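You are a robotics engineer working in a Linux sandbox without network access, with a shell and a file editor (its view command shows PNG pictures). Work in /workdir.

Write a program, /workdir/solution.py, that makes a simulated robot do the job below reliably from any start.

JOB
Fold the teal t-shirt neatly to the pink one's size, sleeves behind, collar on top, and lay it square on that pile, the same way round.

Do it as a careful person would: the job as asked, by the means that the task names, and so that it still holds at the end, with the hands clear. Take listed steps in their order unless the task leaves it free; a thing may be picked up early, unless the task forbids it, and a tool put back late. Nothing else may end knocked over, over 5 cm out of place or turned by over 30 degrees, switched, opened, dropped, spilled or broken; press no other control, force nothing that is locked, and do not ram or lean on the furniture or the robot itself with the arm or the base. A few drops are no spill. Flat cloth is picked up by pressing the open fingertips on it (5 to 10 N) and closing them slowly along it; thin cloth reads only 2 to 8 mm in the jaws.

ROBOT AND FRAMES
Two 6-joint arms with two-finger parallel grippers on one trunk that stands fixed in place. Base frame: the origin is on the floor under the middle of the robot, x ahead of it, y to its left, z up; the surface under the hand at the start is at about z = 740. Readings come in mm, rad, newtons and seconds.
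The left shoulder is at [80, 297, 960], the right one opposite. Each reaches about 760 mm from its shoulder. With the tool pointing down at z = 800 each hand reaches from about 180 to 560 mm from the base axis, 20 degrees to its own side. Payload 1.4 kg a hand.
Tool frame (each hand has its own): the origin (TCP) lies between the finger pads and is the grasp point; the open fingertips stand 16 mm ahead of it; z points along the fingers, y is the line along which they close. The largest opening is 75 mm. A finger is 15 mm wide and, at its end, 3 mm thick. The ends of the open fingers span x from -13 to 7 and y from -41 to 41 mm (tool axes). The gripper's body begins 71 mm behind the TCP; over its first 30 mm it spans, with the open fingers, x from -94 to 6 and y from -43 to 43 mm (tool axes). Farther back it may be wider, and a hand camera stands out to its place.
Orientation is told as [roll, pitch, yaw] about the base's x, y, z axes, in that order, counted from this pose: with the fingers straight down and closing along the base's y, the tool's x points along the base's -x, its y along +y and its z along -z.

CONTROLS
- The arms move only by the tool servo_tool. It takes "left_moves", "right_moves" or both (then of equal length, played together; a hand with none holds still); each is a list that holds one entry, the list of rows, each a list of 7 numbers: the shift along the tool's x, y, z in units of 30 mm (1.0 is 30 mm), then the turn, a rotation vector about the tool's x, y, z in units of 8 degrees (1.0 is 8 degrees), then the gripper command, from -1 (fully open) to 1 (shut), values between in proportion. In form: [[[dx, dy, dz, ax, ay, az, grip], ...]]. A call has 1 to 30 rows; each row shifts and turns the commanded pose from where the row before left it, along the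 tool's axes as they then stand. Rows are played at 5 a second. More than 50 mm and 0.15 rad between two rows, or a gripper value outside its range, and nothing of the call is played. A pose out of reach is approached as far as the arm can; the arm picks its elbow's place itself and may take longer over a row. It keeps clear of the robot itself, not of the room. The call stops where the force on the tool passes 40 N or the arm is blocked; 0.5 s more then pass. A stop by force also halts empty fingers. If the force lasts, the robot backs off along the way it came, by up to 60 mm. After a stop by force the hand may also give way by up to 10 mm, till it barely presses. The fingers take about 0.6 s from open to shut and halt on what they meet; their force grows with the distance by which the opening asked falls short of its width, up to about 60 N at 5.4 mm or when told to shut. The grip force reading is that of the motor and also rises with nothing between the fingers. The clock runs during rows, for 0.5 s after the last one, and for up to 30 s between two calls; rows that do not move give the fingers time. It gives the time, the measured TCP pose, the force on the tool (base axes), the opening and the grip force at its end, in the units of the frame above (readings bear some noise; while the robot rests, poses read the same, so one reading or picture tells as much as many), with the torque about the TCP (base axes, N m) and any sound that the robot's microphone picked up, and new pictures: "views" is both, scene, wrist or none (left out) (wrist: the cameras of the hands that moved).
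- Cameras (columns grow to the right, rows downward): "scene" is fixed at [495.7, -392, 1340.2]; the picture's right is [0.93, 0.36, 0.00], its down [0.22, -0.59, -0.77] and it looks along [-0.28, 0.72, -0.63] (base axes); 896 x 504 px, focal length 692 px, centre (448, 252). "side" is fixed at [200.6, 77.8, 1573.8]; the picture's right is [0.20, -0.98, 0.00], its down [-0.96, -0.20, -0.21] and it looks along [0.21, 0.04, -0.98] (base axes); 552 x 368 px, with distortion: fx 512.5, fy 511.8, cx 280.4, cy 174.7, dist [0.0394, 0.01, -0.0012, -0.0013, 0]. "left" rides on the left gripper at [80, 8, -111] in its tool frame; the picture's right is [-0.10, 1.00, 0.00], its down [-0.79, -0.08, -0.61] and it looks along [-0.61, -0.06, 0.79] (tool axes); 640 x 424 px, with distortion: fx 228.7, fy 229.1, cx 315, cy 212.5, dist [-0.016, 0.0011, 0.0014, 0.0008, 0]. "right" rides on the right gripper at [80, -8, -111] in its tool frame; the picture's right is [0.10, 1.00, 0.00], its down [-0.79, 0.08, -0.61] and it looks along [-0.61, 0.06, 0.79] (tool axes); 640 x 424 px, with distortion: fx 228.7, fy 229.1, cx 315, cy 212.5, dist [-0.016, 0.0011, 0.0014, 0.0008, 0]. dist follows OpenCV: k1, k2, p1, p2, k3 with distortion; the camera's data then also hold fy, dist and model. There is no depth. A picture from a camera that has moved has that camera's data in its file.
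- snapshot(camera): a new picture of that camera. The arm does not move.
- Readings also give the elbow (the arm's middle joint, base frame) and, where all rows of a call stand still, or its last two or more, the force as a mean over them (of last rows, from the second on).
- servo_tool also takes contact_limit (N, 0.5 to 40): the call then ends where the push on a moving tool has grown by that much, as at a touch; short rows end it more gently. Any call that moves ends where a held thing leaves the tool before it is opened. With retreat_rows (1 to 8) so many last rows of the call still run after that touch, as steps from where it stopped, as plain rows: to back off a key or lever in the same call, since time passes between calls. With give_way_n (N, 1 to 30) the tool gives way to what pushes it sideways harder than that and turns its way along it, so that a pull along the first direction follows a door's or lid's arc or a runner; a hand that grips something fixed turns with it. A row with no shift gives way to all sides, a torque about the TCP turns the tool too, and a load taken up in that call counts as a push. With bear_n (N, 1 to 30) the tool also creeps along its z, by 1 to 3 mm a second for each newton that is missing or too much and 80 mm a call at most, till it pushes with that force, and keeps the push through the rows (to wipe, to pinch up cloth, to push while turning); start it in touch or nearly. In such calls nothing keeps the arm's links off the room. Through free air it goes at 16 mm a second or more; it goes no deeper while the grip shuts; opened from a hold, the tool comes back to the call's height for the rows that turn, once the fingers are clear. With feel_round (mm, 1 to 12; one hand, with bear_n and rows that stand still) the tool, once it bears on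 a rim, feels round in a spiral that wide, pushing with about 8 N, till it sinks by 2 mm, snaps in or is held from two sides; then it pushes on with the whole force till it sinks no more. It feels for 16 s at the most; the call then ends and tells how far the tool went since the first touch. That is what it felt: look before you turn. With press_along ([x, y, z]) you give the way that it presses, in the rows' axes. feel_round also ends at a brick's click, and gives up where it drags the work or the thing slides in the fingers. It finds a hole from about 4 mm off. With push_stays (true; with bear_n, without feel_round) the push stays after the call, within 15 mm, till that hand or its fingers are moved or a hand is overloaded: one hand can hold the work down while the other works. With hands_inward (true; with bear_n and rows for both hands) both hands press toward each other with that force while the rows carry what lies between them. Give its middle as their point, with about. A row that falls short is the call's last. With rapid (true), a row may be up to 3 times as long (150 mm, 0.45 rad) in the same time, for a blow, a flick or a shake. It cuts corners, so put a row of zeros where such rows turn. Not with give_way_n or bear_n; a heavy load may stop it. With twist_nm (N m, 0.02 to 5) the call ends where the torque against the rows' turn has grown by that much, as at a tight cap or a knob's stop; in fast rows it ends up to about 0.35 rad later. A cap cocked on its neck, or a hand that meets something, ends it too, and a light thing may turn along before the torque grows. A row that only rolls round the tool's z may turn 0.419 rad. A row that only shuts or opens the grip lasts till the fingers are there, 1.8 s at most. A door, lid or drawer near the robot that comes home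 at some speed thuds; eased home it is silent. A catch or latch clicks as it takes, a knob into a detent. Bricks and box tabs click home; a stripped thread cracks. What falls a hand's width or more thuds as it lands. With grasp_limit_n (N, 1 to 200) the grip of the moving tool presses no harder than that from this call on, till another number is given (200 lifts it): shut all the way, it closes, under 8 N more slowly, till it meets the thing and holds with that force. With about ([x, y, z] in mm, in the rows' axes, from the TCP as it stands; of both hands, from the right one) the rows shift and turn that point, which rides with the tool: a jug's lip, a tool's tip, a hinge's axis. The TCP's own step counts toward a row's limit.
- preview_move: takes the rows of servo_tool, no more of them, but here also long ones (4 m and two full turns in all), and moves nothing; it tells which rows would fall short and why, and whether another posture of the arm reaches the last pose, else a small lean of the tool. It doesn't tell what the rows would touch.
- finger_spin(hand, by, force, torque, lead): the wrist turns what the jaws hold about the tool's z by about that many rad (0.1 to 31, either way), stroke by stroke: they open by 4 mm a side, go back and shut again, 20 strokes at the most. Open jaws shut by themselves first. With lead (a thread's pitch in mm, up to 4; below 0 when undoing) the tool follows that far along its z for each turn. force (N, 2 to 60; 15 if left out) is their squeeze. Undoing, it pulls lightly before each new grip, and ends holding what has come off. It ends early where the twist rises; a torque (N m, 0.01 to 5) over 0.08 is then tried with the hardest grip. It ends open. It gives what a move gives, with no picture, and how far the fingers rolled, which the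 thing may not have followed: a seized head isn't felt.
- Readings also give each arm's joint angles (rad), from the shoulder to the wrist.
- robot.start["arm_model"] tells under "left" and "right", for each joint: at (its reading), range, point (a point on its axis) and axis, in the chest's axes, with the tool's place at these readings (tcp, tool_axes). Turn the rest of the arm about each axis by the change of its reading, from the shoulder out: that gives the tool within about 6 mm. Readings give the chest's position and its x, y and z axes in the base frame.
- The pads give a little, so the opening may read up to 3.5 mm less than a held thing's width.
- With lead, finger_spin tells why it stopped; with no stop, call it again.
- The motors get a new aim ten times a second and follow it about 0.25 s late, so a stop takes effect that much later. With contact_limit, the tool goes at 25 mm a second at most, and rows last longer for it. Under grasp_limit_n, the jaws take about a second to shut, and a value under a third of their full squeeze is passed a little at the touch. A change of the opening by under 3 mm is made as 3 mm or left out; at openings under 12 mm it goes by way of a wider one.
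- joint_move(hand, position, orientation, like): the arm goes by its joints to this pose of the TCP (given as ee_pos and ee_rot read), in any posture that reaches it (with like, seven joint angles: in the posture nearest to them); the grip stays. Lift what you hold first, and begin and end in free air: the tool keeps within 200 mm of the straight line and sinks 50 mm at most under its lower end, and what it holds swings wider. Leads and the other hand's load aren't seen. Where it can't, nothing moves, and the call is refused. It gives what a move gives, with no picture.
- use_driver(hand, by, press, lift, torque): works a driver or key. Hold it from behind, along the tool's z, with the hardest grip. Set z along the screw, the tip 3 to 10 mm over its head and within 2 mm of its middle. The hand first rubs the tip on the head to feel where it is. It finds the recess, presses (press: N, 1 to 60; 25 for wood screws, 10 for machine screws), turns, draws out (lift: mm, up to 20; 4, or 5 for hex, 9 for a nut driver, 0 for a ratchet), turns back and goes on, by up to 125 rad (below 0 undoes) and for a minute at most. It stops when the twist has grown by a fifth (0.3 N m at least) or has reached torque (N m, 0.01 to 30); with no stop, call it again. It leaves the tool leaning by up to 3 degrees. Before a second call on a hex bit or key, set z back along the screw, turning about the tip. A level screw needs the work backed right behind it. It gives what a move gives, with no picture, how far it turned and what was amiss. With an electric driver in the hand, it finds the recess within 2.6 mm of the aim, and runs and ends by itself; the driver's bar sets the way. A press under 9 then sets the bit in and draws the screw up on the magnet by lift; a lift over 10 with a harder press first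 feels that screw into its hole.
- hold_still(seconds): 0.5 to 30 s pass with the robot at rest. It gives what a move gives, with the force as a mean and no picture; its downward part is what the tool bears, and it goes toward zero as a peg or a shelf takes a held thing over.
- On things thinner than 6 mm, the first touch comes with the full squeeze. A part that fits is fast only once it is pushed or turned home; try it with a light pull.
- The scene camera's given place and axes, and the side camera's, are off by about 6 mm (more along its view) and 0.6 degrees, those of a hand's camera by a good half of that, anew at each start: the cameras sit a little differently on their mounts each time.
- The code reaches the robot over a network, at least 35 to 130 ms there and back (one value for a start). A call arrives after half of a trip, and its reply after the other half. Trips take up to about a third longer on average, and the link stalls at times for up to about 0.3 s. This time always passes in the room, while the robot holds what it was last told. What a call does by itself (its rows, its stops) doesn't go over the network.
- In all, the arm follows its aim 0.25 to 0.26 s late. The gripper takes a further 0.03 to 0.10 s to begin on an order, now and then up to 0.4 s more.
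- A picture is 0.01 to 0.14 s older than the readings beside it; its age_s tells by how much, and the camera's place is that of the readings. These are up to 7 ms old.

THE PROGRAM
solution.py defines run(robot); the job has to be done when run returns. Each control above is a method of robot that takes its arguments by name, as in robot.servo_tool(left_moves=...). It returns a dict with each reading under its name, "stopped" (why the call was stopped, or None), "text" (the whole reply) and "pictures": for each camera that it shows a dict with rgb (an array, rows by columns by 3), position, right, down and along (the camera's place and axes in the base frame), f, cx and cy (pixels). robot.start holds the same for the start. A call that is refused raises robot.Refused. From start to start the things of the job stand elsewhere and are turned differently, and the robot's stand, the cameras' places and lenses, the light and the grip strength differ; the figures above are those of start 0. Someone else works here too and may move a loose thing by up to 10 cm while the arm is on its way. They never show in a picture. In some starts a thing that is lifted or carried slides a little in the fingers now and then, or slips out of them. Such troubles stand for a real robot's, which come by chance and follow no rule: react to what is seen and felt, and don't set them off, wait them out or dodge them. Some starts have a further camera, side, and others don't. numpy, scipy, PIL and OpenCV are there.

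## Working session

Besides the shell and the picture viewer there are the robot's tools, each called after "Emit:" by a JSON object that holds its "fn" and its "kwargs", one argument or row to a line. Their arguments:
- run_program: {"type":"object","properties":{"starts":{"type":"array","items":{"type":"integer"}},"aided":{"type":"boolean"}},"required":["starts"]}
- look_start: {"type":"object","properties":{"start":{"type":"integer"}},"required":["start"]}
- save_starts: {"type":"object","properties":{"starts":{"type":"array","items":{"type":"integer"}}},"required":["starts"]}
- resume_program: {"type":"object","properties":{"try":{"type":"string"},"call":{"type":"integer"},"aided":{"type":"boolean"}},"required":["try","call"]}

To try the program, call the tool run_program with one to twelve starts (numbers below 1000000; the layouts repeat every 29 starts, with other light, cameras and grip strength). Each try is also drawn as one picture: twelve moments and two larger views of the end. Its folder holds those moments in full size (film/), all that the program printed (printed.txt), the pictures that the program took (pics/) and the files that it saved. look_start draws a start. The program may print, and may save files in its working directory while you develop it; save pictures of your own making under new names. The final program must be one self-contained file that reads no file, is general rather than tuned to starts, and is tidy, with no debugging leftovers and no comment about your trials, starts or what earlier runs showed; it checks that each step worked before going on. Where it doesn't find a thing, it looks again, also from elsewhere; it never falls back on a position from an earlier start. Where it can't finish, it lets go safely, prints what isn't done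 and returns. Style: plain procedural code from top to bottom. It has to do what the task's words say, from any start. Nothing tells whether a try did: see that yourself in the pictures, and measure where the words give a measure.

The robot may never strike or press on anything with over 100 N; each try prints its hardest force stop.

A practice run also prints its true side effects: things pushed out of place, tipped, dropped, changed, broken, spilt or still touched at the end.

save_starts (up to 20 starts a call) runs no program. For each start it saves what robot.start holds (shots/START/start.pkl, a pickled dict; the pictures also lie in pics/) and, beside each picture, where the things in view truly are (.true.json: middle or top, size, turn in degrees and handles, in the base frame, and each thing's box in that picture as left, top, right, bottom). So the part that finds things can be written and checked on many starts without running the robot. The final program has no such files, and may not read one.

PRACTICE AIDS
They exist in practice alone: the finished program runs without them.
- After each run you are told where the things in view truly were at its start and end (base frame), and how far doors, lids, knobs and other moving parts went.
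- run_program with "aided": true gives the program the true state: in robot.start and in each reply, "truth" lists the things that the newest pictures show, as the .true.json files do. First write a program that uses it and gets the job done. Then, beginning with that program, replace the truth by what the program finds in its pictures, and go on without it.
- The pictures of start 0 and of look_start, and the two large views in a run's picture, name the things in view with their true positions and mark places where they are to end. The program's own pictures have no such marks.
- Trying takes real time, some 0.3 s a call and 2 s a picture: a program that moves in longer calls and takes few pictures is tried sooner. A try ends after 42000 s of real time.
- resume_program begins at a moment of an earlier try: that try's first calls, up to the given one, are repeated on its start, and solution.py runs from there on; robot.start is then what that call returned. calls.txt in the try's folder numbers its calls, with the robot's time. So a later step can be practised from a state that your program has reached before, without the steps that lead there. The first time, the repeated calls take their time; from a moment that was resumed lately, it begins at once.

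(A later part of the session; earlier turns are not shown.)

```bash
cd /workdir; cat src/a_head.py src/b_kin.py src/c_move.py
```

```text
"""Folds the teal t-shirt and lays it on the pile of folded shirts.

Both hands lift the shirt by its middle and lay it down again with its lower half behind. They then lift
it by its left fold line, so that the left side and sleeve drop behind, and lay it on the pile to and fro,
which puts the right side and sleeve behind too. Every grasp is aimed by the camera of the hand that does it.

Lengths are in mm and angles in degrees. A frame on the table is (x, y, heading); on a shirt, u runs toward
the collar and v to the left. A hand's aim is (x, y, z, yaw, tilt, roll) of its fingertips.
"""
import cv2
import numpy as np
from scipy.optimize import least_squares
from scipy.spatial import cKDTree
from scipy.spatial.transform import Rotation as Rot, Slerp

LEFT, RIGHT = HANDS = ('left', 'right')
SIDE = {LEFT: 1.0, RIGHT: -1.0}
MOUNT = {hand: np.array([60, 300 * SIDE[hand], 960]) for hand in HANDS}
LINKS = np.array([20, 264, 252.3, 74])   # from the mount to the shoulder, the elbow, the wrist's first and its second joint
UP = np.array([0, 0, 1.0])
DOWN = np.diag([-1.0, 1.0, -1.0])       # tool axes with the fingers straight down
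TIP = 16.0                              # fingertips ahead of the TCP
WRIST = np.array([-44, 0, -166 - TIP])  # from the fingertips, in the tool's axes
TABLE = 740.0
CLOTH = TABLE + 2                       # top of the flat shirt
PILE_RIM = TABLE + 31                   # middle of the top shirt's rounded edge
PILE_TOP = TABLE + 41
PACKET = PILE_TOP + 15                  # rim of the folded shirt on the pile
TABLE_TOP = np.array([50, 950, -700, 600])   # the range of x and y in which things are looked for
TEAL = np.array([-0.57, -0.02])         # the shirt's tints in white light

HALF_SHIRT = [(0, 182), (292, 183), (293, 189), (281, 218), (286, 226), (377, 281), (386, 277), (447, 177),
              (466, 133), (485, 80), (500, 57), (491, 42), (487, 28), (484, 0)]
SHIRT = np.array(HALF_SHIRT + [(u, -v) for u, v in HALF_SHIRT[-2::-1]], float)

LENGTH = 484                            # from the hem to the back of the collar
CHEST = np.array([272, 400, -80, 80])   # the range of u and v that holds the print

OVERVIEW = {LEFT: np.array([305.0, 150, 1000, -12, 0, 0]), RIGHT: np.array([280.0, -100, 1000, 8, -5, 0])}
ASIDE = {LEFT: np.array([260.0, 335, 1000, 0, 0, 0]), RIGHT: np.array([260.0, -420, 1000, 0, 0, 0])}
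SURVEY = {LEFT: [(367, 110, 946, 59, -13, -1), (333, -10, 968, 36, 37, 70), (280, 170, 940, 29, -7, 64),
                 (400, 285, 1040, -27, 56, -62), (458, 285, 936, -91, -5, 1)],
          RIGHT: [(337, -134, 923, -12, -15, -8), (310, 130, 989, -18, 44, -68), (263, -27, 943, 36, 35, 67), (287, -44, 910, 79, -10, 3)]}
ERROR_SIZES = np.array([2, 1, 1.5, 2.5, 1.5, 2.5, 15, 10, 4, 4, 3, 6])
VIEW_NOISE = np.array([0.5, 0.5, 0.5, 2.3, 2.3, 2.3])
PINCH = 42                              # opening from which the cloth is pinched up
MIDDLE = 250
WIDE = 155
NECK = 231
SPAN = {LEFT: 8, RIGHT: 195}
INSET = {LEFT: 0, RIGHT: 0}
STRETCH = 2
AHEAD = 6
NARROWER = 4
TAUT = 3
TURN = 8
LAND = 93
SWING = {LEFT: 66, RIGHT: 66}
SHORT = {LEFT: 9, RIGHT: 12}
REACH = 780
SPEED = 110


# ---------------------------------------------------------------- arm geometry

def heading(degrees):
    return np.array([np.cos(np.radians(degrees)), np.sin(np.radians(degrees))])


def aim_at(spot, z, yaw, tilt=0, roll=0):
    return np.array([*spot, z, yaw, tilt, roll], float)


def tool_axes(yaw, tilt, roll):
    """Tool turned by yaw about the vertical, its fingers pointing ahead by tilt and to the right by roll."""
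    return Rot.from_euler('ZXY', [yaw, -roll, -tilt], degrees=True).as_matrix() @ DOWN


def outward(hand, point):
    """The level direction from the hand's shoulder to the point."""
    way = np.r_[point[:2] - MOUNT[hand][:2], 0]
    return way / np.linalg.norm(way)


def arm_angles(hand, tip, axes):
    """For each of these tool axes with the fingertips at tip: the arm's angles from the shoulder out, and its stretch."""
    x, z = axes[:, :, 0], axes[:, :, 2]
    wrist = tip + axes @ WRIST - MOUNT[hand]
    turn = np.arctan2(wrist[:, 1], wrist[:, 0])
    out = np.c_[np.cos(turn), np.sin(turn), 0 * turn]
    sideways = np.arcsin(np.clip(np.cross(out, z)[:, 2], -1, 1))
    pitch = np.arctan2((z * out).sum(1), z[:, 2]) % (2 * np.pi)
    ahead = (wrist * out).sum(1) - LINKS[0] - LINKS[3] * np.sin(pitch)
    up = wrist[:, 2] - LINKS[3] * np.cos(pitch)
    stretch = (ahead ** 2 + up ** 2 - LINKS[1] ** 2 - LINKS[2] ** 2) / (2 * LINKS[1] * LINKS[2])
    bend = np.arccos(np.clip(stretch, -1, 1))
    shoulder = np.arctan2(ahead, up) - np.arctan2(LINKS[2] * np.sin(bend), LINKS[1] + LINKS[2] * np.cos(bend))
    front = np.cos(pitch)[:, None] * out - np.sin(pitch)[:, None] * UP
    roll = np.arctan2((np.cross(front, x) * z).sum(1), (front * x).sum(1))
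    return np.array([turn, shoulder, bend, pitch - shoulder - bend, sideways, roll, stretch])


def effects(hand, tip, axes):
    """How each error of an arm turns (rows 0 to 2) and shifts (rows 3 to 5) its hand's camera about the fingertips.

    The errors are those of its six joints, of the place of the whole arm, and of the camera's place on the gripper.
    """
    turn, *bends = arm_angles(hand, tip, axes[None])[:4, 0]
    out, across = np.array([[np.cos(turn), np.sin(turn), 0], [-np.sin(turn), np.cos(turn), 0]])
    links = [np.sin(slope) * out + np.cos(slope) * UP for slope in (np.pi / 2, *np.cumsum(bends))]
    points = MOUNT[hand] + np.cumsum([0 * UP, *(LINKS[:, None] * links), 0 * UP], axis=0)
    pins = np.array([UP, across, across, across, np.cross(across, links[3]), axes[:, 2]])
    return np.block([[pins.T, np.zeros((3, 6))], [np.radians(np.cross(pins, tip - points)).T, np.eye(3), axes]])


def misreading(rig, hand, tip, axes):
    """The shift and the turn that take a pose of the fingertips as it is read to the true one."""
    twist = effects(hand, tip, axes)[:, :9] @ rig['errors'][hand][:9]
    return twist[3:], Rot.from_rotvec(twist[:3], degrees=True).as_matrix()


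def room(hand, tip, axes):
    """How far (about in rad) each of these tool axes, with the fingertips at tip, is from the arm's limits."""
    _, _, bend, nod, sideways, roll, stretch = arm_angles(hand, tip, axes)
    joints = [3 * (0.97 - stretch), 2.76 - bend, 1.5 - abs(nod - 0.24), 1.45 - abs(sideways), 2.0 - abs(roll)]
    bulk = np.array([[80, 0, -127], [-75, 20, -101], [-75, -20, -101], [-10, 25, -101], [-10, -25, -101]])
    points = tip + np.einsum('nij,kj->nki', axes, bulk)
    stand = np.maximum(points[..., 0] - 182, points[..., 2] - 865) - [8, 31, 31, 23, 23]
    return np.min(joints + [stand.min(1) / 100], axis=0)


def posture(hand, tip, wanted, before):
    """Tool axes within reach that are nearest to those wanted: leaned along the arm and turned as little as may be."""
    if room(hand, tip, wanted[None])[0] > 0.03:
        return wanted
    lean, sway, turn = (a.ravel() for a in np.meshgrid(np.arange(-20, 96, 3.0), np.arange(-24, 25, 6.0), np.arange(-48, 49, 8.0)))
    x, y, _ = outward(hand, tip)
    axes = (Rot.from_rotvec(np.outer(lean, [y, -x, 0]) + np.outer(sway, [x, y, 0]), degrees=True)
            * Rot.from_rotvec(np.outer(turn, [0, 0, 1]), degrees=True)).as_matrix() @ wanted
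    jump = np.degrees(np.arccos(np.clip((np.einsum('nij,ij->n', axes, before) - 1) / 2, -1, 1)))
    cost = lean ** 2 + 2 * sway ** 2 + 2 * turn ** 2 + jump ** 2 + 1e6 * np.maximum(0.03 - room(hand, tip, axes), 0)
    return axes[cost.argmin()]


def as_read(rig, hand, aim):
    """The fingertips' place and the tool's axes as they will be read when the hand is truly at aim."""
    tip, axes = np.array(aim[:3], float), tool_axes(*aim[3:])
    shift, turn = misreading(rig, hand, tip, axes)
    return tip - shift, turn.T @ axes


def least_tilt(rig, hand, spot, yaw):
    """The smallest tilt with which the hand reaches this spot of the table at ease."""
    for tilt in range(46):
        tip, axes = as_read(rig, hand, aim_at(spot, TABLE, yaw, tilt))
        if room(hand, tip, axes[None])[0] > 0.06:
            break
    return tilt


def read_pose(rig, hand):
    """Where the fingertips are read to be, and the tool's axes."""
    axes = Rot.from_euler('xyz', rig['now'][hand + '_ee_rot']).as_matrix() @ DOWN
    return np.array(rig['now'][hand + '_ee_pos']) + TIP * axes[:, 2], axes


def fingertips(rig, hand):
    tip, axes = read_pose(rig, hand)
    return tip + misreading(rig, hand, tip, axes)[0]


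def grip_value(opening):
    return float(np.clip(1 - opening / 37.5, -1, 1))


def plan(rig, keys, speed):
    """Poses, row by row, through keys, each of which maps the hands that move to their aims; and each key's row."""
    hands = list(keys[0])
    tips = {h: [read_pose(rig, h)[0]] for h in hands}
    axes = {h: [read_pose(rig, h)[1]] for h in hands}
    last = {h: np.r_[fingertips(rig, h), rig['aim'][h][3:]] for h in hands}
    marks = []
    for key in keys:
        change = {h: np.array(key[h], float) - last[h] for h in hands}
        steps = int(max(np.abs(change[h] * [1, 1, 1, 2, 2, 2]).max() for h in hands) / 35) + 1
        for h in hands:
            for share in np.arange(1, steps + 1) / steps:
                tip, wanted = as_read(rig, h, last[h] + share * change[h])
                tips[h].append(tip)
                axes[h].append(posture(h, tip, wanted, axes[h][-1]))
            last[h] = np.array(key[h], float)
        marks.append(len(tips[hands[0]]) - 1)
    turns = {h: Rot.from_matrix(axes[h]) for h in hands}
    effort = np.max([np.linalg.norm(np.diff(tips[h], axis=0), axis=1) / (speed / 5) for h in hands]
                    + [(turns[h][:-1].inv() * turns[h][1:]).magnitude() / 0.13 for h in hands], axis=0)
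    clock = np.r_[0, np.cumsum(effort + 1e-6)]
    pace = np.r_[0, 0.5, np.ones(int(clock[-1])), 0.5]
    times = np.minimum(np.cumsum(pace) / pace.sum(), 1) * clock[-1]
    path = {h: (np.array([np.interp(times, clock, c) for c in np.transpose(tips[h])]).T,
                Slerp(clock, turns[h])(times).as_matrix()) for h in hands}
    return path, np.searchsorted(times, clock[marks] - 1e-6)


def rows_along(tips, axes, opening):
    shifts = np.einsum('nij,ni->nj', axes[:-1], np.diff(tips - TIP * axes[:, :, 2], axis=0)) / 30
    turns = Rot.from_matrix(axes[:-1].transpose(0, 2, 1) @ axes[1:]).as_rotvec(degrees=True) / 8
    return np.c_[shifts, turns, np.full(len(shifts), grip_value(opening))].tolist()


# ---------------------------------------------------------------- moving

class Trouble(Exception):
    """A step of the job did not work."""


class Slip(Trouble):
    """The shirt has slipped out of a hand."""


def play(rig, rows, **options):
    try:
        rig['now'] = rig['robot'].servo_tool(**{hand + '_moves': [rows[hand]] for hand in rows}, **options)
    except rig['robot'].Refused as refusal:
        rig['now'] = dict(rig['robot'].hold_still(seconds=0.5), stopped='refused: %s' % refusal)


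def holds(rig, hand):
    return rig['opening'][hand] == 0 and 1.2 < rig['now'][hand + '_grip_width'] < 12


def glide(rig, keys, speed=220, watch=True):
    """Moves the hands through keys, and makes sure that those which hold the shirt keep it."""
    holding = [hand for hand in HANDS if holds(rig, hand) and (watch or hand not in keys[0])]
    for _ in range(3):
        path, marks = plan(rig, keys, speed)
        for first in range(0, marks[-1], 30):
            part = slice(first, first + 31)
            play(rig, {h: rows_along(tips[part], axes[part], rig['opening'][h]) for h, (tips, axes) in path.items()})
            lost = [hand for hand in holding if not holds(rig, hand)]
            if rig['now']['stopped'] or lost:
                break
        row = first + np.argmin(sum(np.linalg.norm(path[h][0][part] - read_pose(rig, h)[0], axis=1) for h in path))
        reached = min(np.searchsorted(marks, row), len(keys) - 1)
        rig['aim'].update({h: np.array(keys[reached if rig['now']['stopped'] or lost else -1][h], float) for h in path})
        if lost:
            raise Slip('the shirt slipped out of the %s hand' % lost[0])
        if not rig['now']['stopped']:
            return
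        if not any(word in rig['now']['stopped'] for word in ('left the tool', 'refused')):
            break
        keys = keys[reached:]
    raise Trouble('an arm was stopped: ' + rig['now']['stopped'])


def shift(rig, hands, steps, watch=True):
    """Moves the hands by steps, each counted from where they are now."""
    tips = {h: fingertips(rig, h) for h in hands}
    glide(rig, [{h: (*(tips[h] + step), *rig['aim'][h][3:]) for h in hands} for step in steps], 125, watch)


def skid(rig, hand):
    """The way, in the tool's axes, by which the soft arm lets the fingertips skid under the pinching force."""
    tip, axes = read_pose(rig, hand)
    out = outward(hand, tip)
    return (5 + 36 * (axes[:, 2] @ out)) * out @ axes


def bear(rig, hand, openings, against_skid):
    """Presses the fingertips straight down while the fingers go through the openings."""
    step = -against_skid * skid(rig, hand) / 30 / len(openings)
    rows = [[*(step + [0.01 * (-1) ** i, 0, 0]).tolist(), 0, 0, 0, grip_value(opening)] for i, opening in enumerate(openings)]
    play(rig, {hand: rows}, bear_n=6, press_along=(-read_pose(rig, hand)[1][2]).tolist())


def set_fingers(rig, hands, opening):
    rig['opening'].update({h: opening for h in hands})
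    play(rig, {h: [[0, 0, 0, 0, 0, 0, grip_value(opening)]] * 2 for h in hands})


def let_go(rig, hands, away=(0, 0)):
    """Opens the fingers just enough and draws them off the cloth, a little toward away and then up."""
    set_fingers(rig, hands, 22)
    rig['picked'] = {}
    shift(rig, hands, [(*away, 12), (*away, 70)])


def put_back(rig):
    """Lays what the hands still hold down where it was picked up, and lets go."""
    picked = rig['picked']
    if any(holds(rig, h) for h in picked):
        tips = {h: fingertips(rig, h) for h in picked}
        halfway = {h: aim_at((tips[h] + picked[h][:3])[:2] / 2, tips[h][2], *rig['aim'][h][3:]) for h in picked}
        glide(rig, [halfway, picked], 100, watch=False)
    let_go(rig, HANDS)


def draw_back(rig):
    """Takes both hands up and away; first the one that reaches farther across."""
    for hand in sorted(HANDS, key=lambda h: SIDE[h] * fingertips(rig, h)[1]):
        glide(rig, [{hand: OVERVIEW[hand]}])
```

```bash
cd /workdir; cat src/e_job.py
```

```text
# ---------------------------------------------------------------- looking for things

def look(rig, camera):
    """A new picture; that of a hand's camera with the known errors of the arm's readings taken out."""
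    view = read_picture(rig['robot'].snapshot(camera=camera)['pictures'][camera], rig['cast'][camera])
    if camera not in HANDS:
        return view
    tip, axes = read_pose(rig, camera)
    view.update(pivot=tip, free=~gripper_mask(view, tip, axes, rig['now'][camera + '_grip_width']))
    shift, turn = misreading(rig, camera, tip, axes)
    return displaced(dict(view, position=view['position'] + axes @ rig['errors'][camera][9:]), turn, shift)


def overview(rig, hands, step=(0, 0)):
    rig['opening'].update({h: 22 for h in hands})
    glide(rig, [{h: OVERVIEW[h] + aim_at(step, 0, 0) for h in hands}])


def find_shirt(rig, doubt=1.0):
    """The frame of the shirt while it lies flat, as all the cameras that see it agree on it."""
    for step in ((0, 0), (70, 60), (20, -90)):
        overview(rig, HANDS, step)
        fits = [search_shirt(look(rig, h), doubt) for h in HANDS]
        frames = [frame for frame, _, met in fits if met > 0.7]
        if frames:
            return np.mean(frames, axis=0)
    raise Trouble('I do not see the teal t-shirt lying flat')


def learn_errors(rig, hand, shirt):
    """The hand looks at the flat shirt from several sides. Its known shape tells by how much the arm's readings are off."""
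    rig['errors'][hand] = np.zeros(len(ERROR_SIZES))
    spread, good = np.diag(ERROR_SIZES ** 2), 0
    for aim in [OVERVIEW[hand], *SURVEY[hand]]:
        glide(rig, [{hand: aim}])
        view = look(rig, hand)
        frame, lean = shirt, np.zeros(3)
        for _ in range(2):
            frame, more, met = match(leaned(view, lean), flat_rim(view), OUTLINE, frame, 30)
            lean += more
        if met > 0.75:
            rig['chests'].append(chest_of(leaned(view, lean), frame, CLOTH))
            turn = Rot.from_rotvec([0, 0, shirt[2] - frame[2]], degrees=True) * Rot.from_rotvec([*lean[:2], 0], degrees=True)
            twist = np.r_[turn.as_rotvec(degrees=True), place(shirt, within(frame, view['pivot'])) - view['pivot'][:2], lean[2]]
            effect = effects(hand, *read_pose(rig, hand))
            gain = spread @ effect.T @ np.linalg.inv(effect @ spread @ effect.T + np.diag(VIEW_NOISE ** 2))
            rig['errors'][hand] += gain @ twist
            spread, good = spread - gain @ effect @ spread, good + 1
    glide(rig, [{hand: OVERVIEW[hand]}, {hand: ASIDE[hand]}])
    return good >= 3


def calibrate(rig):
    """Finds the flat shirt, and by it the errors of both arms' readings."""
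    for _ in range(3):
        before = look(rig, 'scene')
        shirt = find_shirt(rig, 10)
        frame, _, met = match(before, flat_rim(before), OUTLINE, shirt, 2)
        if met > 0.35 and abs(frame[2] - shirt[2]) < 10 and np.linalg.norm(frame[:2] - shirt[:2]) < 50:
            shirt = np.r_[(place(frame, (200, 0)) + place(shirt, (200, 0))) / 2 - 200 * heading(frame[2]), frame[2]]
        glide(rig, [{RIGHT: ASIDE[RIGHT]}])
        if all([learn_errors(rig, h, shirt) for h in HANDS]) and not stirred(before, look(rig, 'scene')):
            return shirt
    raise Trouble('I could not get my bearings from the teal t-shirt')


def spot_pile(rig):
    """Roughly the middle of the pink shirt."""
    for step in ((0, 0), (110, -110), (0, -280)):
        overview(rig, [RIGHT], step)
        patch = pink_patch(look(rig, RIGHT))
        if len(patch) > 4000:
            return patch.mean(0)
    raise Trouble('I do not see the pink t-shirt')


def find_pile(rig, middle):
    """The pink shirt's frame, size and outline; it is looked for first about the given middle."""
    for _ in range(4):
        glide(rig, [{RIGHT: aim_at((max(0.7 * middle[0] + 47, 250), middle[1] + 215), 1005, -4, -4)}])
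        view = look(rig, RIGHT)
        patch = pink_patch(view)
        if len(patch) < 4000:
            middle = spot_pile(rig)
            continue
        frame, length, widths = measure(patch, 0)
        model = model_of(view, pile_rim(view), frame, PILE_RIM)
        model = model[(abs(model[:, :2]) < np.array([length, widths.max()]) / 2 + 12).all(1)]
        if len(np.unique(np.arctan2(model[:, 1], model[:, 0]) // 0.1)) > 53 and np.linalg.norm(frame[:2] - middle) < 20:
            return dict(frame=frame, length=length, width=widths.max(), model=model)
        middle = frame[:2]
    raise Trouble('I do not see the whole of the pink t-shirt')


def follow_pile(rig, pile):
    """The pile's frame as it is now: the left hand's camera sees a part of it past the hanging shirt."""
    view = look(rig, LEFT)
    view['free'] &= ~view['teal']
    rim = pile_rim(view)
    fits = [match(view, rim, pile['model'], moved(pile['frame'], u, v)) for u in (0, -70, 70) for v in (0, -70, 70)]
    frame, _, met = max(fits, key=lambda fit: fit[2])
    return frame if met > 0.6 and np.linalg.norm(frame[:2] - pile['frame'][:2]) > 25 else pile['frame']


def find_halved(rig, crease):
    """The frames of the halved shirt's crease and collar; it is looked for about the given crease."""
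    for step in ((-20, -20), (-20, -90), (40, 40)):
        glide(rig, [{LEFT: OVERVIEW[LEFT] + aim_at(step, 0, 0), RIGHT: aim_at((330, -220), 980, 20)}])
        view = look(rig, LEFT)
        shirt, alike = search_print(rig, view, moved(crease, -MIDDLE, 0), CLOTH + 6)
        edge, _, met = match(view, flat_rim(view), CREASE, moved(shirt, MIDDLE + 5, 0), 0.3)
        edge = moved(edge, 0, within(edge, place(shirt, (MIDDLE + 5, 0)))[1])
        reach = within(edge, largest_patch(from_above(view, view['teal'], CLOTH + 6, 2)))[:, 0]
        if alike > 0.7 and met > 0.4 and -35 < reach.min() and reach.max() < MIDDLE + 45:
            return edge, moved(shirt, LENGTH, 0)
    raise Trouble('the shirt does not lie neatly halved')


# ---------------------------------------------------------------- the job

def pinch(rig, grips, least=1.2):
    """Pinches the cloth up at grips, (x, y, yaw, tilt) for each hand; tells whether it was there and is held."""
    hands = list(grips)
    before = look(rig, 'scene')

    def over(height):
        return {h: aim_at((x, y), TABLE + height, yaw, tilt) for h, (x, y, yaw, tilt) in grips.items()}

    rig['opening'].update({h: PINCH for h in hands})
    glide(rig, [over(90), over(40)])
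    if not stirred(before, look(rig, 'scene')):
        glide(rig, [over(17)], 100)
        for hand in hands:
            bear(rig, hand, [PINCH] * 8, 0.4)
        for hand in hands:
            bear(rig, hand, [*range(PINCH - 4, 7, -4), 0, 0, 0], 0.9)
        set_fingers(rig, hands, 0)
        shift(rig, hands, [(0, 0, 50)], watch=False)
        if all(holds(rig, h) and rig['now'][h + '_grip_width'] > least for h in hands):
            rig['picked'].update(over(22))
            return True
        glide(rig, [over(22)], 100, watch=False)
        set_fingers(rig, hands, 22)
    shift(rig, hands, [(0, 0, 90)])
    return False


def take_middle(rig, shirt):
    """Both hands pinch the flat shirt half way up, near its sides."""
    def grip(hand, frame):
        spot, yaw = place(frame, (MIDDLE, SIDE[hand] * WIDE)), frame[2] + {LEFT: -80, RIGHT: 70}[hand]
        return (*spot, yaw, least_tilt(rig, hand, spot, yaw))

    for _ in range(4):
        glide(rig, [{h: aim_at(grip(h, shirt)[:2], TABLE + 130, *grip(h, shirt)[2:]) for h in HANDS}])
        views = {h: look(rig, h) for h in HANDS}
        fits = {h: match(view, flat_rim(view), OUTLINE, shirt) for h, view in views.items()}
        if min(met for _, _, met in fits.values()) > 0.5 and pinch(rig, {h: grip(h, fits[h][0]) for h in HANDS}):
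            return
        shirt = find_shirt(rig)
    raise Trouble('I could not pick up the shirt')


def halve(rig, crease):
    """Hangs the shirt from its middle and lays it down toward the robot, so that its lower half ends up behind."""
    def key(frame, u, height):
        return {h: aim_at(place(frame, (u, SIDE[h] * (WIDE + TAUT))), TABLE + height, frame[2] + {LEFT: -80, RIGHT: 70}[h], 5) for h in HANDS}

    middle = np.mean([fingertips(rig, h)[:2] for h in HANDS], axis=0)
    above = np.r_[place(crease, (MIDDLE + 12, 0)), crease[2]]
    start = np.r_[middle, crease[2]]
    glide(rig, [key(start + 0.15 * (above - start), 0, 170), key(start + 0.5 * (above - start), 0, 275), key(above, 0, 285)], 140)
    glide(rig, [key(crease, u, height) for u, height in ((MIDDLE + 5, 242), (170, 165), (98, 97), (20, 40), (0, 15))], 120, watch=False)
    let_go(rig, HANDS, -15 * heading(crease[2]))


def take_side(rig, crease, fold):
    """Both hands pinch the halved shirt on its left fold line, the left one at the crease and the right one at the shoulder."""
    for _ in range(4):
        crease, neck = find_halved(rig, crease)
        spot = place(crease, (SPAN[LEFT], fold - INSET[LEFT]))
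        if pinch(rig, {LEFT: (*spot, crease[2] - 8, 4)}):
            break
    else:
        raise Trouble('I could not pick up the halved shirt')
    rig['picked'][LEFT] = aim_at(spot, TABLE + 35, crease[2] - 8, 12, 55)
    glide(rig, [rig['picked']], 125)
    neck, yaw, span = moved(neck, -5, 20, -4), crease[2] + 25, SPAN[RIGHT]
    spot = place(neck, (span - NECK, fold))
    tilt = least_tilt(rig, RIGHT, spot, yaw)
    glide(rig, [{RIGHT: aim_at(spot - (0, 120), TABLE + 170, yaw, tilt)}])
    for _ in range(4):
        glide(rig, [{RIGHT: aim_at(spot - (0, 45), TABLE + 110, yaw, tilt)}])
        view = look(rig, RIGHT)
        found, _, met = match(view, flat_rim(view), COLLAR, neck, 0.3)
        if met > 0.5:
            neck = found
        spot = place(np.r_[neck[:2], crease[2]], (span - NECK, fold - INSET[RIGHT]))
        if pinch(rig, {RIGHT: (*spot, yaw, tilt)}, 3.5):
            return {LEFT: SPAN[LEFT], RIGHT: span}
        span -= 10
    raise Trouble('I could not pick up the shoulder')


def lay_keys(frame, along, fold):
    """The hands' aims for laying the hanging shirt on the pile: above it, out to the right, and back to the left."""
    swing = {h: -SWING[h] for h in HANDS}
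    while swing[LEFT] < 0 and np.linalg.norm(place(frame, (along[LEFT], swing[LEFT])) - MOUNT[LEFT][:2]) > REACH:
        swing = {h: v + 2 for h, v in swing.items()}
    x, y = place(frame, (along[LEFT], swing[LEFT])) - MOUNT[LEFT][:2]
    inward = min(np.degrees(np.arccos(min(1 - (REACH - np.hypot(x, y)) / 300, 1))), 30)
    high = {LEFT: (-8, 0, 82), RIGHT: (frame[2] + 25, 52, -15)}
    far = {LEFT: (-inward / 2, np.degrees(np.arctan2(y, x)) + 90 - inward / 2, 90), RIGHT: (frame[2] + 25, 48, -15)}
    back = {LEFT: (frame[2] - 8, 0, 62), RIGHT: (frame[2] + 25, 22, -20)}
    low = {LEFT: (frame[2] - 8, -5, 40), RIGHT: (frame[2] + 25, 12, -10)}
    middle = np.mean(list(swing.values()))
    ways = {h: [(LAND, 400, high), (LAND, 388, high), (LAND - 8, 365, high), (-25 + swing[h] - middle, 292, high), (swing[h], 392 - LAND + middle, far),
                (swing[h], 2 * fold + TURN - 22, far), (18, fold - 12, back), (fold - SHORT[h] - 15, 35, low), (fold - SHORT[h], 18, low)] for h in HANDS}
    return [{h: aim_at(place(frame, (along[h], v)), PILE_TOP + height, *turns[h]) for h, (v, height, turns) in zip(HANDS, pair)}
            for pair in zip(ways[LEFT], ways[RIGHT])]


def lay_on_pile(rig, spans, pile, fold):
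    """Hangs the halved shirt from its left fold line and lays it on the pile to and fro, so that both sides end up behind."""
    along = {h: -pile['length'] / 2 + AHEAD + spans[h] - SIDE[h] * STRETCH / 2 for h in HANDS}
    start, end = dict(rig['aim']), lay_keys(pile['frame'], along, fold)[0]

    def between(way, turned, z):
        return {h: np.r_[start[h][:2] + way * (end[h] - start[h])[:2], z, start[h][3:] + turned * (end[h] - start[h])[3:]] for h in HANDS}

    glide(rig, [between(0.05, 0.3, TABLE + 170), between(0.2, 0.8, TABLE + 350), between(0.45, 0.8, PILE_TOP + 400)], 125)
    pile['frame'] = follow_pile(rig, pile)
    keys = lay_keys(pile['frame'], along, fold)
    glide(rig, keys[:1], 125)
    glide(rig, keys[1:6], SPEED, watch=False)
    glide(rig, keys[6:], SPEED, watch=False)
    let_go(rig, HANDS, 22 * heading(pile['frame'][2] + 90))


def faults(rig, pile):
    """Looks at the folded shirt from above, and lists what is wrong with it."""
    frame, top = pile['frame'], 0
    draw_back(rig)
    for v in (45, -25):
        glide(rig, [{RIGHT: aim_at(place(frame, (0, v)), 1040, frame[2] + 88)}])
        view = look(rig, RIGHT)
        top = np.maximum(top, from_above(view, view['teal'], PACKET, 2))
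    patch = within(frame, largest_patch(top))
    shirt, alike = search_print(rig, view, moved(frame, -pile['length'] / 2 - MIDDLE, 0), PACKET)
    if len(patch) < 4000 or alike < 0.6:
        return ['the shirt does not lie on the pile with its front up']
    half = np.array([pile['length'], pile['width']]) / 2
    sides = [sign * patch[:, [axis, 1 - axis]] for sign in (1, -1) for axis in (0, 1)]
    farthest = np.array([side[:, 0].max() for side in sides])
    edges = np.array([side[abs(side[:, 1]) < 60, 0].max(initial=0) for side in sides])
    beyond, collar = edges - np.tile(half, 2), within(frame, place(shirt, (LENGTH - 40, 0)))[1]
    print('Its far, left, near and right edges lie %d, %d, %d and %d mm beyond those of the pink shirt; its collar is %d mm off the middle.' % (*beyond, collar))
    checks = {'it is not of the pink shirt\'s size': abs(beyond[:2] + beyond[2:]).max() > 25, 'it is not square on the pile': abs(beyond).max() > 25,
              'a corner sticks out': (farthest - edges).max() > 15, 'the collar is not in the middle': abs(collar) > 25}
    return [fault for fault, found in checks.items() if found]


def do_job(rig):
    shirt = calibrate(rig)
    pile = find_pile(rig, spot_pile(rig))
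    fold = (pile['width'] - NARROWER) / 2
    beside = max(place(pile['frame'], (u, pile['width'] / 2))[1] for u in (-120, 120)) + 185
    crease = np.array([298, np.clip(beside, -10, 30), 0])
    halved = False
    for _ in range(4):
        try:
            if not halved:
                take_middle(rig, shirt)
                halve(rig, crease)
                halved = True
            lay_on_pile(rig, take_side(rig, crease, fold), pile, fold)
            return faults(rig, pile)
        except Slip as slip:
            print('Starting this step again:', slip)
            put_back(rig)
            draw_back(rig)
    raise Trouble('the shirt kept slipping out of the fingers')


def run(robot):
    rig = dict(robot=robot, now=robot.start, opening={h: 75 for h in HANDS}, aim={h: np.zeros(6) for h in HANDS},
               errors={h: np.zeros(len(ERROR_SIZES)) for h in HANDS}, chests=[], picked={},
               cast={camera: colour_cast(picture) for camera, picture in robot.start['pictures'].items()})
    try:
        wrong = do_job(rig)
    except Trouble as trouble:
        wrong = [str(trouble)]
    try:
        if rig['picked']:
            put_back(rig)
        draw_back(rig)
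    except Trouble as trouble:
        set_fingers(rig, HANDS, 75)
        wrong.append(str(trouble))
    print('Not done: ' + '; '.join(wrong) + '.' if wrong else 'Done: the teal t-shirt lies folded on the pile.')
```

```bash
cd /workdir; cat src/d_see.py; cat dev/x_dev.py; cat dev/var.py
```

```text
# ---------------------------------------------------------------- seeing

def place(frame, points):
    """Points given in a frame on the table, in the base frame."""
    cos, sin = heading(frame[2])
    return np.asarray(points, float)[..., :2] @ [[cos, sin], [-sin, cos]] + frame[:2]


def moved(frame, u, v, turn=0):
    """The frame that lies at (u, v) in this one."""
    return np.r_[place(frame, (u, v)), frame[2] + turn]


def within(frame, points):
    """Points given in the base frame, in a frame on the table."""
    cos, sin = heading(frame[2])
    return (np.asarray(points, float)[..., :2] - frame[:2]) @ [[cos, -sin], [sin, cos]]


def along_outline(corners, z):
    """Points 1 mm apart round a polygon, at the height z."""
    ring = np.vstack([corners, corners[:1]])
    way = np.r_[0, np.cumsum(np.linalg.norm(np.diff(ring, axis=0), axis=1))]
    at = np.arange(0, way[-1])
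    return np.c_[np.interp(at, way, ring[:, 0]), np.interp(at, way, ring[:, 1]), np.full(len(at), z)]


OUTLINE = along_outline(SHIRT, CLOTH)
CREASE = np.array([(0, v, CLOTH + 2) for v in range(-150, 151)])
COLLAR = OUTLINE[OUTLINE[:, 0] > LENGTH - 9] + [-LENGTH, 0, 4]


def tints(rgb):
    """Red and blue against green, as logarithms, so that shade does not change them."""
    shade = np.log(cv2.GaussianBlur(rgb.astype(np.float32), (0, 0), 1.0) + 6)
    return shade[..., [0, 2]] - shade[..., [1]]


def colour_cast(picture):
    """How far a camera's colours are off, as the teal shirt shows it."""
    tint = tints(picture['rgb']).reshape(-1, 2)
    teal = tint[tint[:, 0] < -0.38]
    return np.median(teal, axis=0) - TEAL if len(teal) > 2000 else np.zeros(2)


def to_pixels(view, points):
    seen = (points - view['position']) @ view['axes'].T
    return seen[:, :2] / np.maximum(seen[:, 2:], 1.0) * np.diag(view['lens'])[:2] + view['lens'][:2, 2]


def to_level(view, pixels, z):
    rays = np.c_[pixels, np.ones(len(pixels))] @ np.linalg.inv(view['lens']).T @ view['axes']
    return view['position'] + rays * (z - view['position'][2]) / np.minimum(rays[:, 2:], -1e-3)


def read_picture(picture, cast):
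    """A picture without its lens distortion, sorted into colours."""
    lens = np.array([[picture['f'], 0, picture['cx']], [0, picture.get('fy', picture['f']), picture['cy']], [0, 0, 1]])
    rgb = cv2.undistort(picture['rgb'], lens, np.array(picture.get('dist', np.zeros(5)), float))
    red, blue = np.moveaxis(tints(rgb) - cast, -1, 0)
    sure = (red < -0.38) & (abs(blue) < 0.15)
    teal = (red < -0.2) & grown(sure, 3)
    position = np.array(picture['position'], float)
    return dict(lens=lens, position=position, pivot=position, free=np.ones_like(teal), teal=teal,
                axes=np.array([picture['right'], picture['down'], picture['along']], float),
                wood=(red > 0.04) & (red < 0.42) & (blue < -0.16),
                pink=(red + blue > 0.12) & (blue > -0.1) & (red < 0.6) & (rgb[..., 0] > 70))


def gripper_mask(view, tip, axes, opening):
    """The part of a hand camera's picture that its gripper may hide."""
    ends = [(x, y * (opening / 2 + 7), 4) for x in (-17, 11) for y in (-1, 1)]
    body = [(x, y * 54, z) for x in (-96, 10) for y in (-1, 1) for z in (-75, -117)]
    hull = cv2.convexHull(to_pixels(view, tip + np.array(ends + body) @ axes.T).astype(np.int32))
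    return cv2.fillConvexPoly(np.zeros(view['teal'].shape, np.uint8), hull, 1) > 0


def grown(mask, pixels):
    return cv2.dilate(mask.astype(np.uint8), np.ones((2 * pixels + 1, 2 * pixels + 1))) > 0


def displaced(view, turn, shift):
    """The view with its camera turned about the pivot and shifted."""
    pivot = view['pivot'] + shift
    return dict(view, axes=view['axes'] @ turn.T, pivot=pivot, position=pivot + turn @ (view['position'] - view['pivot']))


def leaned(view, lean):
    """The view with its camera turned about the x and y axes by lean[:2], and raised by lean[2]."""
    return displaced(view, Rot.from_rotvec([*lean[:2], 0], degrees=True).as_matrix(), [0, 0, lean[2]])


def rim_of(inside, outside):
    """Pixels on the rim of the patches of inside where outside borders them, and the rim's normals there."""
    soft = cv2.GaussianBlur(inside.astype(np.float32), (0, 0), 1.5)
    rims = cv2.findContours((soft > 0.5).astype(np.uint8), cv2.RETR_LIST, cv2.CHAIN_APPROX_NONE)[0]
    pixels = np.vstack([np.zeros((0, 2), int)] + [rim[:, 0] for rim in rims if len(rim) > 30])
    pixels = pixels[np.pad(grown(outside, 4)[3:-3, 3:-3], 3)[pixels[:, 1], pixels[:, 0]]]
    slope = np.dstack(np.gradient(soft)[::-1])[pixels[:, 1], pixels[:, 0]]
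    normals = -slope / (np.linalg.norm(slope, axis=1, keepdims=True) + 1e-6)
    return pixels + 0.5 * normals, normals


def from_above(view, picture, z, step, frame=(0, 0, 0), box=TABLE_TOP):
    """A box of the frame on the level z, as seen from above: cell (i, j) lies at step * (i, j) from the box's corner."""
    cells = np.moveaxis(np.mgrid[box[0]:box[1]:step, box[2]:box[3]:step], 0, -1)
    points = np.c_[place(frame, cells).reshape(-1, 2), np.full(cells.size // 2, z)]
    pixels = to_pixels(view, points).reshape(cells.shape).astype(np.float32)
    return cv2.remap(picture.astype(np.float32), pixels, None, cv2.INTER_LINEAR)


def largest_patch(top):
    """Points 2 mm apart that fill the hull of the largest patch in a picture of the table top from above."""
    top = cv2.morphologyEx((top > 0.5).astype(np.uint8), cv2.MORPH_OPEN, np.ones((3, 3)))
    rims = cv2.findContours(top, cv2.RETR_EXTERNAL, cv2.CHAIN_APPROX_SIMPLE)[0]
    patch = np.zeros_like(top)
    if rims:
        cv2.fillPoly(patch, [cv2.convexHull(max(rims, key=cv2.contourArea))], 1)
    return 2.0 * np.argwhere(patch) + TABLE_TOP[::2]


def pink_patch(view):
    return largest_patch(from_above(view, view['pink'], PILE_RIM, 2))


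def measure(patch, near):
    """The frame in the middle of a four-sided patch, headed about along near; its length, and its widths along it."""
    edge = cv2.minAreaRect(patch.astype(np.float32))[2]
    frame = np.r_[patch.mean(0), near + (edge - near + 45) % 90 - 45]
    for _ in range(3):
        u, v = within(frame, patch).T
        bands = np.linspace(u.min() + 45, u.max() - 45, 9)
        sides = np.array([(v[abs(u - band) < 3].min(), v[abs(u - band) < 3].max()) for band in bands])
        slope, offset = np.polyfit(bands, sides.mean(1), 1)
        frame = np.r_[place(frame, [(u.min() + u.max()) / 2, offset]), frame[2] + np.degrees(slope)]
    return frame, np.ptp(u), np.ptp(sides, axis=1)


def flat_rim(view):
    return rim_of(view['teal'], view['wood'])


def pile_rim(view):
    return rim_of(view['pink'], ~grown(view['teal'] | ~view['free'], 9))


def model_of(view, rim, frame, z):
    """A rim as points in the frame, to find the same thing again from elsewhere."""
    points = within(frame, to_level(view, rim[0], z))
    return np.c_[points, np.full(len(points), z)]


def match(view, rim, model, frame, doubt=1.0):
    """Lays the model's points on the rim. The camera may lean a little, the more the greater the doubt about it.

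    Returns the model's frame, the lean, and the share of the model in view that has met the rim.
    """
    pixels, normals = rim
    if len(pixels) < 60:
        return np.array(frame), np.zeros(3), 0.0

    def drawn(guess, points):
        return to_pixels(leaned(view, guess[3:]), np.c_[place(guess, points), points[:, 2]])

    def misses(guess, points, weight):
        return np.r_[weight * ((drawn(guess, points) - pixels) * normals).sum(1), (guess - start) / leeway]

    guess = start = np.r_[frame, 0, 0, 0].astype(float)
    leeway = np.r_[10, 10, 3, doubt * np.array([0.05, 0.05, 0.3])]
    for reach in (25, 25, 18, 12, 8, 8, 5, 3, 2, 2):
        gaps, nearest = cKDTree(drawn(guess, model)).query(pixels)
        guess = least_squares(misses, guess, args=(model[nearest], 1 / (1 + (gaps / reach) ** 2)), max_nfev=4).x
    spots = drawn(guess, model)
    inside = spots[(spots > 0).all(1) & (spots < np.array(view['free'].shape[::-1]) - 1).all(1)]
    inside = inside[view['free'][inside[:, 1].astype(int), inside[:, 0].astype(int)]]
    return guess[:3], guess[3:], (cKDTree(pixels).query(inside)[0] < 3).sum() / max(len(inside), 150)


def search_shirt(view, doubt):
    """The best match of the flat shirt's outline anywhere in view."""
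    top = from_above(view, view['teal'] * 1.0 - view['wood'], CLOTH, 5)
    rim, fits = flat_rim(view), []
    for angle in range(-40, 41, 10):
        frame = np.r_[-300 * heading(angle), angle]
        shape = cv2.fillPoly(np.zeros((141, 141), np.uint8), [(place(frame, SHIRT)[:, ::-1] / 5 + 70).round().astype(np.int32)], 1)
        score = cv2.filter2D(top, -1, (2.0 * shape - grown(shape, 8)).astype(np.float32), borderType=cv2.BORDER_CONSTANT)
        frame[:2] += 5.0 * np.array(np.unravel_index(score.argmax(), score.shape)) + TABLE_TOP[::2]
        fits.append(match(view, rim, OUTLINE, frame, doubt))
    return max(fits, key=lambda fit: fit[2])


def chest_of(view, frame, z, margin=0):
    """What is not teal on the chest of a shirt that lies in this frame, seen from above."""
    return from_above(view, view['free'] & ~view['teal'], z, 2, frame, CHEST + margin * np.array([-1, 1, -1, 1]))


def search_print(rig, view, frame, z):
    """The shirt's frame, as the print on its chest tells it, looked for about the given one; and how alike the print is."""
    known, middle, fits = np.sort(rig['chests'], axis=0)[-2], CHEST[:2].mean(), []
    for angle in frame[2] + np.arange(-20, 21):
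        turned = np.r_[place(frame, (middle, 0)) - middle * heading(angle), angle]
        score = cv2.matchTemplate(chest_of(view, turned, z, 130), known, cv2.TM_CCOEFF_NORMED)
        fits.append((np.r_[place(turned, 2 * np.array(np.unravel_index(score.argmax(), score.shape)) - 130), angle], score.max()))
    return max(fits, key=lambda fit: fit[1])


def stirred(before, after):
    """Whether the shirt has moved between two pictures of a fixed camera."""
    changed = before['teal'] & after['wood'] | before['wood'] & after['teal']
    return (~grown(~changed, 4)).sum() > 150


# ---- dev logging (not part of the final program)
import os, time, traceback, sys, pickle
np.set_printoptions(precision=1, suppress=True, linewidth=200)
LOG = open('log.txt', 'w'); T0 = time.time(); N = [0]; RIG = []; PAT = 0
def log(*a): LOG.write(' '.join(str(x) for x in a) + '\n'); LOG.flush()
def start_number(): return int(os.environ.get('DRY') or os.getcwd().split('start')[-1])
def stage():
    names = [f.name for f in traceback.extract_stack()]; names = names[names.index("run") + 2:] if 'run' in names else names
    return '/'.join(n for n in dict.fromkeys(names) if n not in ('stage', 'play', 'glide', 'match', 'run', 'look', 'logged', '<dictcomp>', '<listcomp>', 'servo_tool', 'do_job'))[:30]
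_play, _match, _look, _run, _measure, _stirred = play, match, look, run, measure, stirred
def true_teal(r):
    for t in r.get('truth', []):
        if 'teal' in t['name']: log('   TRUE', np.array(t['own_corners']).astype(int).tolist(), t['neck'], t['top_z'], 'wall %.0f' % (time.time() - T0))
def play(rig, rows, **kw):
    RIG[:] = [rig]
    st = stage(); extra = (st in SHOW) and 'bear_n' not in kw
    _play(rig, rows, **kw, **({'views': 'both'} if extra else {})); r = rig['now']; N[0] += 1
    for h in rows:
        log('%3d %-26s t=%.1f %s' % (N[0], st, r['clock'], h[0]), fingertips(rig, h), np.degrees(r[h + '_ee_rot']).round(), 'F', np.array(r[h + '_ft_force']).round(), 'w', r[h + '_grip_width'], r[h + '_grasp_force'], r['stopped'] or '')
    for l in r['text'].split('\n'):
        if 'reach' in l or 'sound' in l or 'left the' in l: log('   !!', l[:200])
    if extra: true_teal(r)
SHOW = ('lay_on_pile', 'halve/let_go/shift', 'take_side/pinch/set_fingers')
def look(rig, camera):
    N[0] += 1; v = _look(rig, camera)
    if not os.environ.get('DRY'): pickle.dump({k: v[k] for k in ('lens', 'position', 'pivot', 'axes')}, open('view_%03d_%s.pkl' % (N[0], camera), 'wb'))
    return v
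def match(view, rim, model, frame, *a):
    r = _match(view, rim, model, frame, *a)
    if 'search' in [f.name[:6] for f in traceback.extract_stack()] or 'learn' in stage(): return r
    log('    match', stage(), 'frame', r[0], 'moved', r[0] - frame, 'lean', r[1], 'met %.2f' % r[2], len(rim[0])); return r
def stirred(a, b):
    log('    stirred', [int((~grown(~(a['teal'] & b['wood'] | a['wood'] & b['teal']), k)).sum()) for k in (0, 2, 4)]); return _stirred(a, b)
def measure(patch, near):
    r = _measure(patch, near); log('    measure', stage(), r[0], 'len %.0f' % r[1], r[2].round()); return r
def logged(f):
    def logged(*a):
        r = f(*a); log('  =', f.__name__, {k: v for k, v in r.items() if k != 'model'} if isinstance(r, dict) else r, a[0]['errors'] if f.__name__ == 'calibrate' else ''); return r
    return logged
calibrate, find_pile, search_shirt, search_print, find_halved, follow_pile = (logged(f) for f in (calibrate, find_pile, search_shirt, search_print, find_halved, follow_pile))
_pinch = pinch
def pinch(rig, grips, *a):
    log('  grips', {h: np.array(g) for h, g in grips.items()}); return _pinch(rig, grips, *a)
def run(robot):
    v = VAR.get(start_number(), {}); globals().update(v); log('VAR', v)
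    _run(robot)
_faults = faults
def faults(rig, pile):
    r = _faults(rig, pile); f = pile['frame']
    if os.environ.get('DRY') and not PAT: return r
    true_teal(rig['robot'].snapshot(camera='right')) if PAT else None
    if PAT:
        set_fingers(rig, [RIGHT], 60)
        for u, v, yaw in ((-80, -80, 88), (-10, -85, 88), (60, -80, 88), (-80, 0, 88), (-80, 75, 88)):
            spot = place(f, (u, v)); tilt = least_tilt(rig, RIGHT, spot, f[2] + yaw * 0.9)
            glide(rig, [{RIGHT: aim_at(spot, PILE_TOP + z, f[2] + yaw * 0.9, tilt)} for z in (90, 60)])
            glide(rig, [{RIGHT: aim_at(spot, PILE_TOP + z, f[2] + yaw * 0.9, tilt)} for z in (5,)], 60)
            play(rig, {RIGHT: [[0, 0, 0, 0, 0, 0, grip_value(60)]] * 8}, bear_n=8)
            shift(rig, [RIGHT], [(0, 0, 90)])
        set_fingers(rig, [RIGHT], 22)
        glide(rig, [{RIGHT: aim_at(place(f, (0, -25)), 1040, f[2] + 88, 0)}]); look(rig, RIGHT)
    glide(rig, [{RIGHT: aim_at((230, -540), 1000, 0, 0), LEFT: aim_at(place(f, (0, 190)), 900, f[2] - 90, 15)}]); look(rig, LEFT)
    true_teal(rig['robot'].snapshot(camera='scene')); true_teal(rig['robot'].snapshot(camera='right'))
    return r
B = dict(SWING=dict(left=54, right=70))
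VAR = {29: {}, 32: dict(PAT=1), 34: {}, 35: {}, 38: dict(PAT=1), 39: dict(PAT=1), 43: B, 44: B, 45: B, 46: B, 48: B, 55: B}
```

```bash
cd /workdir; cat dev/top.py; python3 dev/top.py 018; ls runs/018_start32 runs/018_start32/film; cat /tmp/q.py
```

```text
"""top views of a batch -> /tmp/top.png ; left views -> /tmp/left.png"""
import sys; sys.path.insert(0,'/workdir/dev')
from fin import *
ds=sorted(glob.glob(f'/workdir/runs/{sys.argv[1]}_start*'),key=lambda d:int(d.split('start')[-1]))
ims=[];more=[]
for d in ds:
    f=frame_of(d); a=np.radians(f[2]); want=np.r_[f[:2]-105*np.array([-np.sin(a),np.cos(a)]),1165]
    c=[p for p in sorted(glob.glob(d+'/pics/*_right.png'))[-5:] if np.linalg.norm(load(p)['position']-want)<50]
    if not c: print('no top view',d); continue
    ims.append(view(c[0],f,R=170,s=0.72))
    if len(c)>1: more.append(view(c[-1],f,R=170,s=0.72))
    print(d.split('/')[-1],[l.split('] ')[-1].split()[0] for l in open(d+'/log.txt') if 'TRUE' in l][-3:],end=' | ')
grid(ims+more,4,'/tmp/top.png')
def raw(d,cam,k,box):
    im=cv2.imread(sorted(glob.glob(d+f'/pics/*_{cam}.png'))[k])[box]; im=cv2.resize(im,None,fx=475/im.shape[1],fy=475/im.shape[1],interpolation=cv2.INTER_CUBIC); cv2.putText(im,d.split('/')[-1],(4,14),0,0.5,(0,255,255),1); return im
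grid([raw(d,'left',-1,np.s_[100:300,110:410]) for d in ds],4,'/tmp/left.png')
018_start29 ['834.0', '832.0', '832.0'] | 018_start32 ['829.0', '823.0', '823.0'] | 018_start34 ['829.0', '823.0', '823.0'] | 018_start35 ['825.0', '823.0', '823.0'] | 018_start38 ['830.0', '827.0', '827.0'] | 018_start39 ['822.0', '814.0', '814.0'] | 018_start43 ['826.0', '823.0', '823.0'] | 018_start44 ['836.0', '834.0', '834.0'] | 018_start45 ['831.0', '825.0', '825.0'] | 018_start46 ['833.0', '831.0', '831.0'] | 018_start48 ['843.0', '840.0', '840.0'] | 018_start55 ['829.0', '821.0', '821.0'] | runs/018_start32:
calls.txt
film
film.png
log.txt
pics
printed.txt
solution.py
view_001_scene.pkl
view_003_left.pkl
view_004_right.pkl
view_007_left.pkl
view_009_left.pkl
view_011_left.pkl
view_013_left.pkl
view_015_left.pkl
view_017_left.pkl
view_020_right.pkl
view_022_right.pkl
view_024_right.pkl
view_026_right.pkl
view_028_right.pkl
view_030_scene.pkl
view_032_right.pkl
view_034_right.pkl
view_036_left.pkl
view_037_right.pkl
view_038_scene.pkl
view_040_scene.pkl
view_053_left.pkl
view_054_scene.pkl
view_056_scene.pkl
view_065_right.pkl
view_066_scene.pkl
view_068_scene.pkl
view_075_left.pkl
view_084_right.pkl
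view_086_right.pkl
view_110_right.pkl
view_112_left.pkl

runs/018_start32/film:
00_0s.png
01_13s.png
02_43s.png
03_55s.png
04_75s.png
05_91s.png
06_101s.png
07_115s.png
08_125s.png
09_140s.png
10_174s.png
11_194s.png
import sys; sys.path.insert(0,'/workdir/dev')
from off import *
ims=[]
for s in sys.argv[2].split(','):
    d=f'/workdir/runs/{sys.argv[1]}_start{s}'; pics=sorted(glob.glob(d+'/pics/*.png')); n=lambda p:p.split('/')[-1][:3]
    tri=[p[:-9] for p in pics if p.endswith('_left.png') and sum(n(q)==n(p) for q in pics)==3]
    for p in (tri[-3]+'_left.png',tri[-2]+'_left.png'):
        im=cv2.imread(p)[40:400,280:640]; im=(255*(im/max(np.percentile(im,90),1)*0.8).clip(0,1)**0.75).astype(np.uint8); im=cv2.resize(im,(318,318),interpolation=cv2.INTER_AREA); cv2.putText(im,s,(4,18),0,0.7,(0,255,255),2); ims.append(im)
tiles(ims,6,'/tmp/a.png')
```

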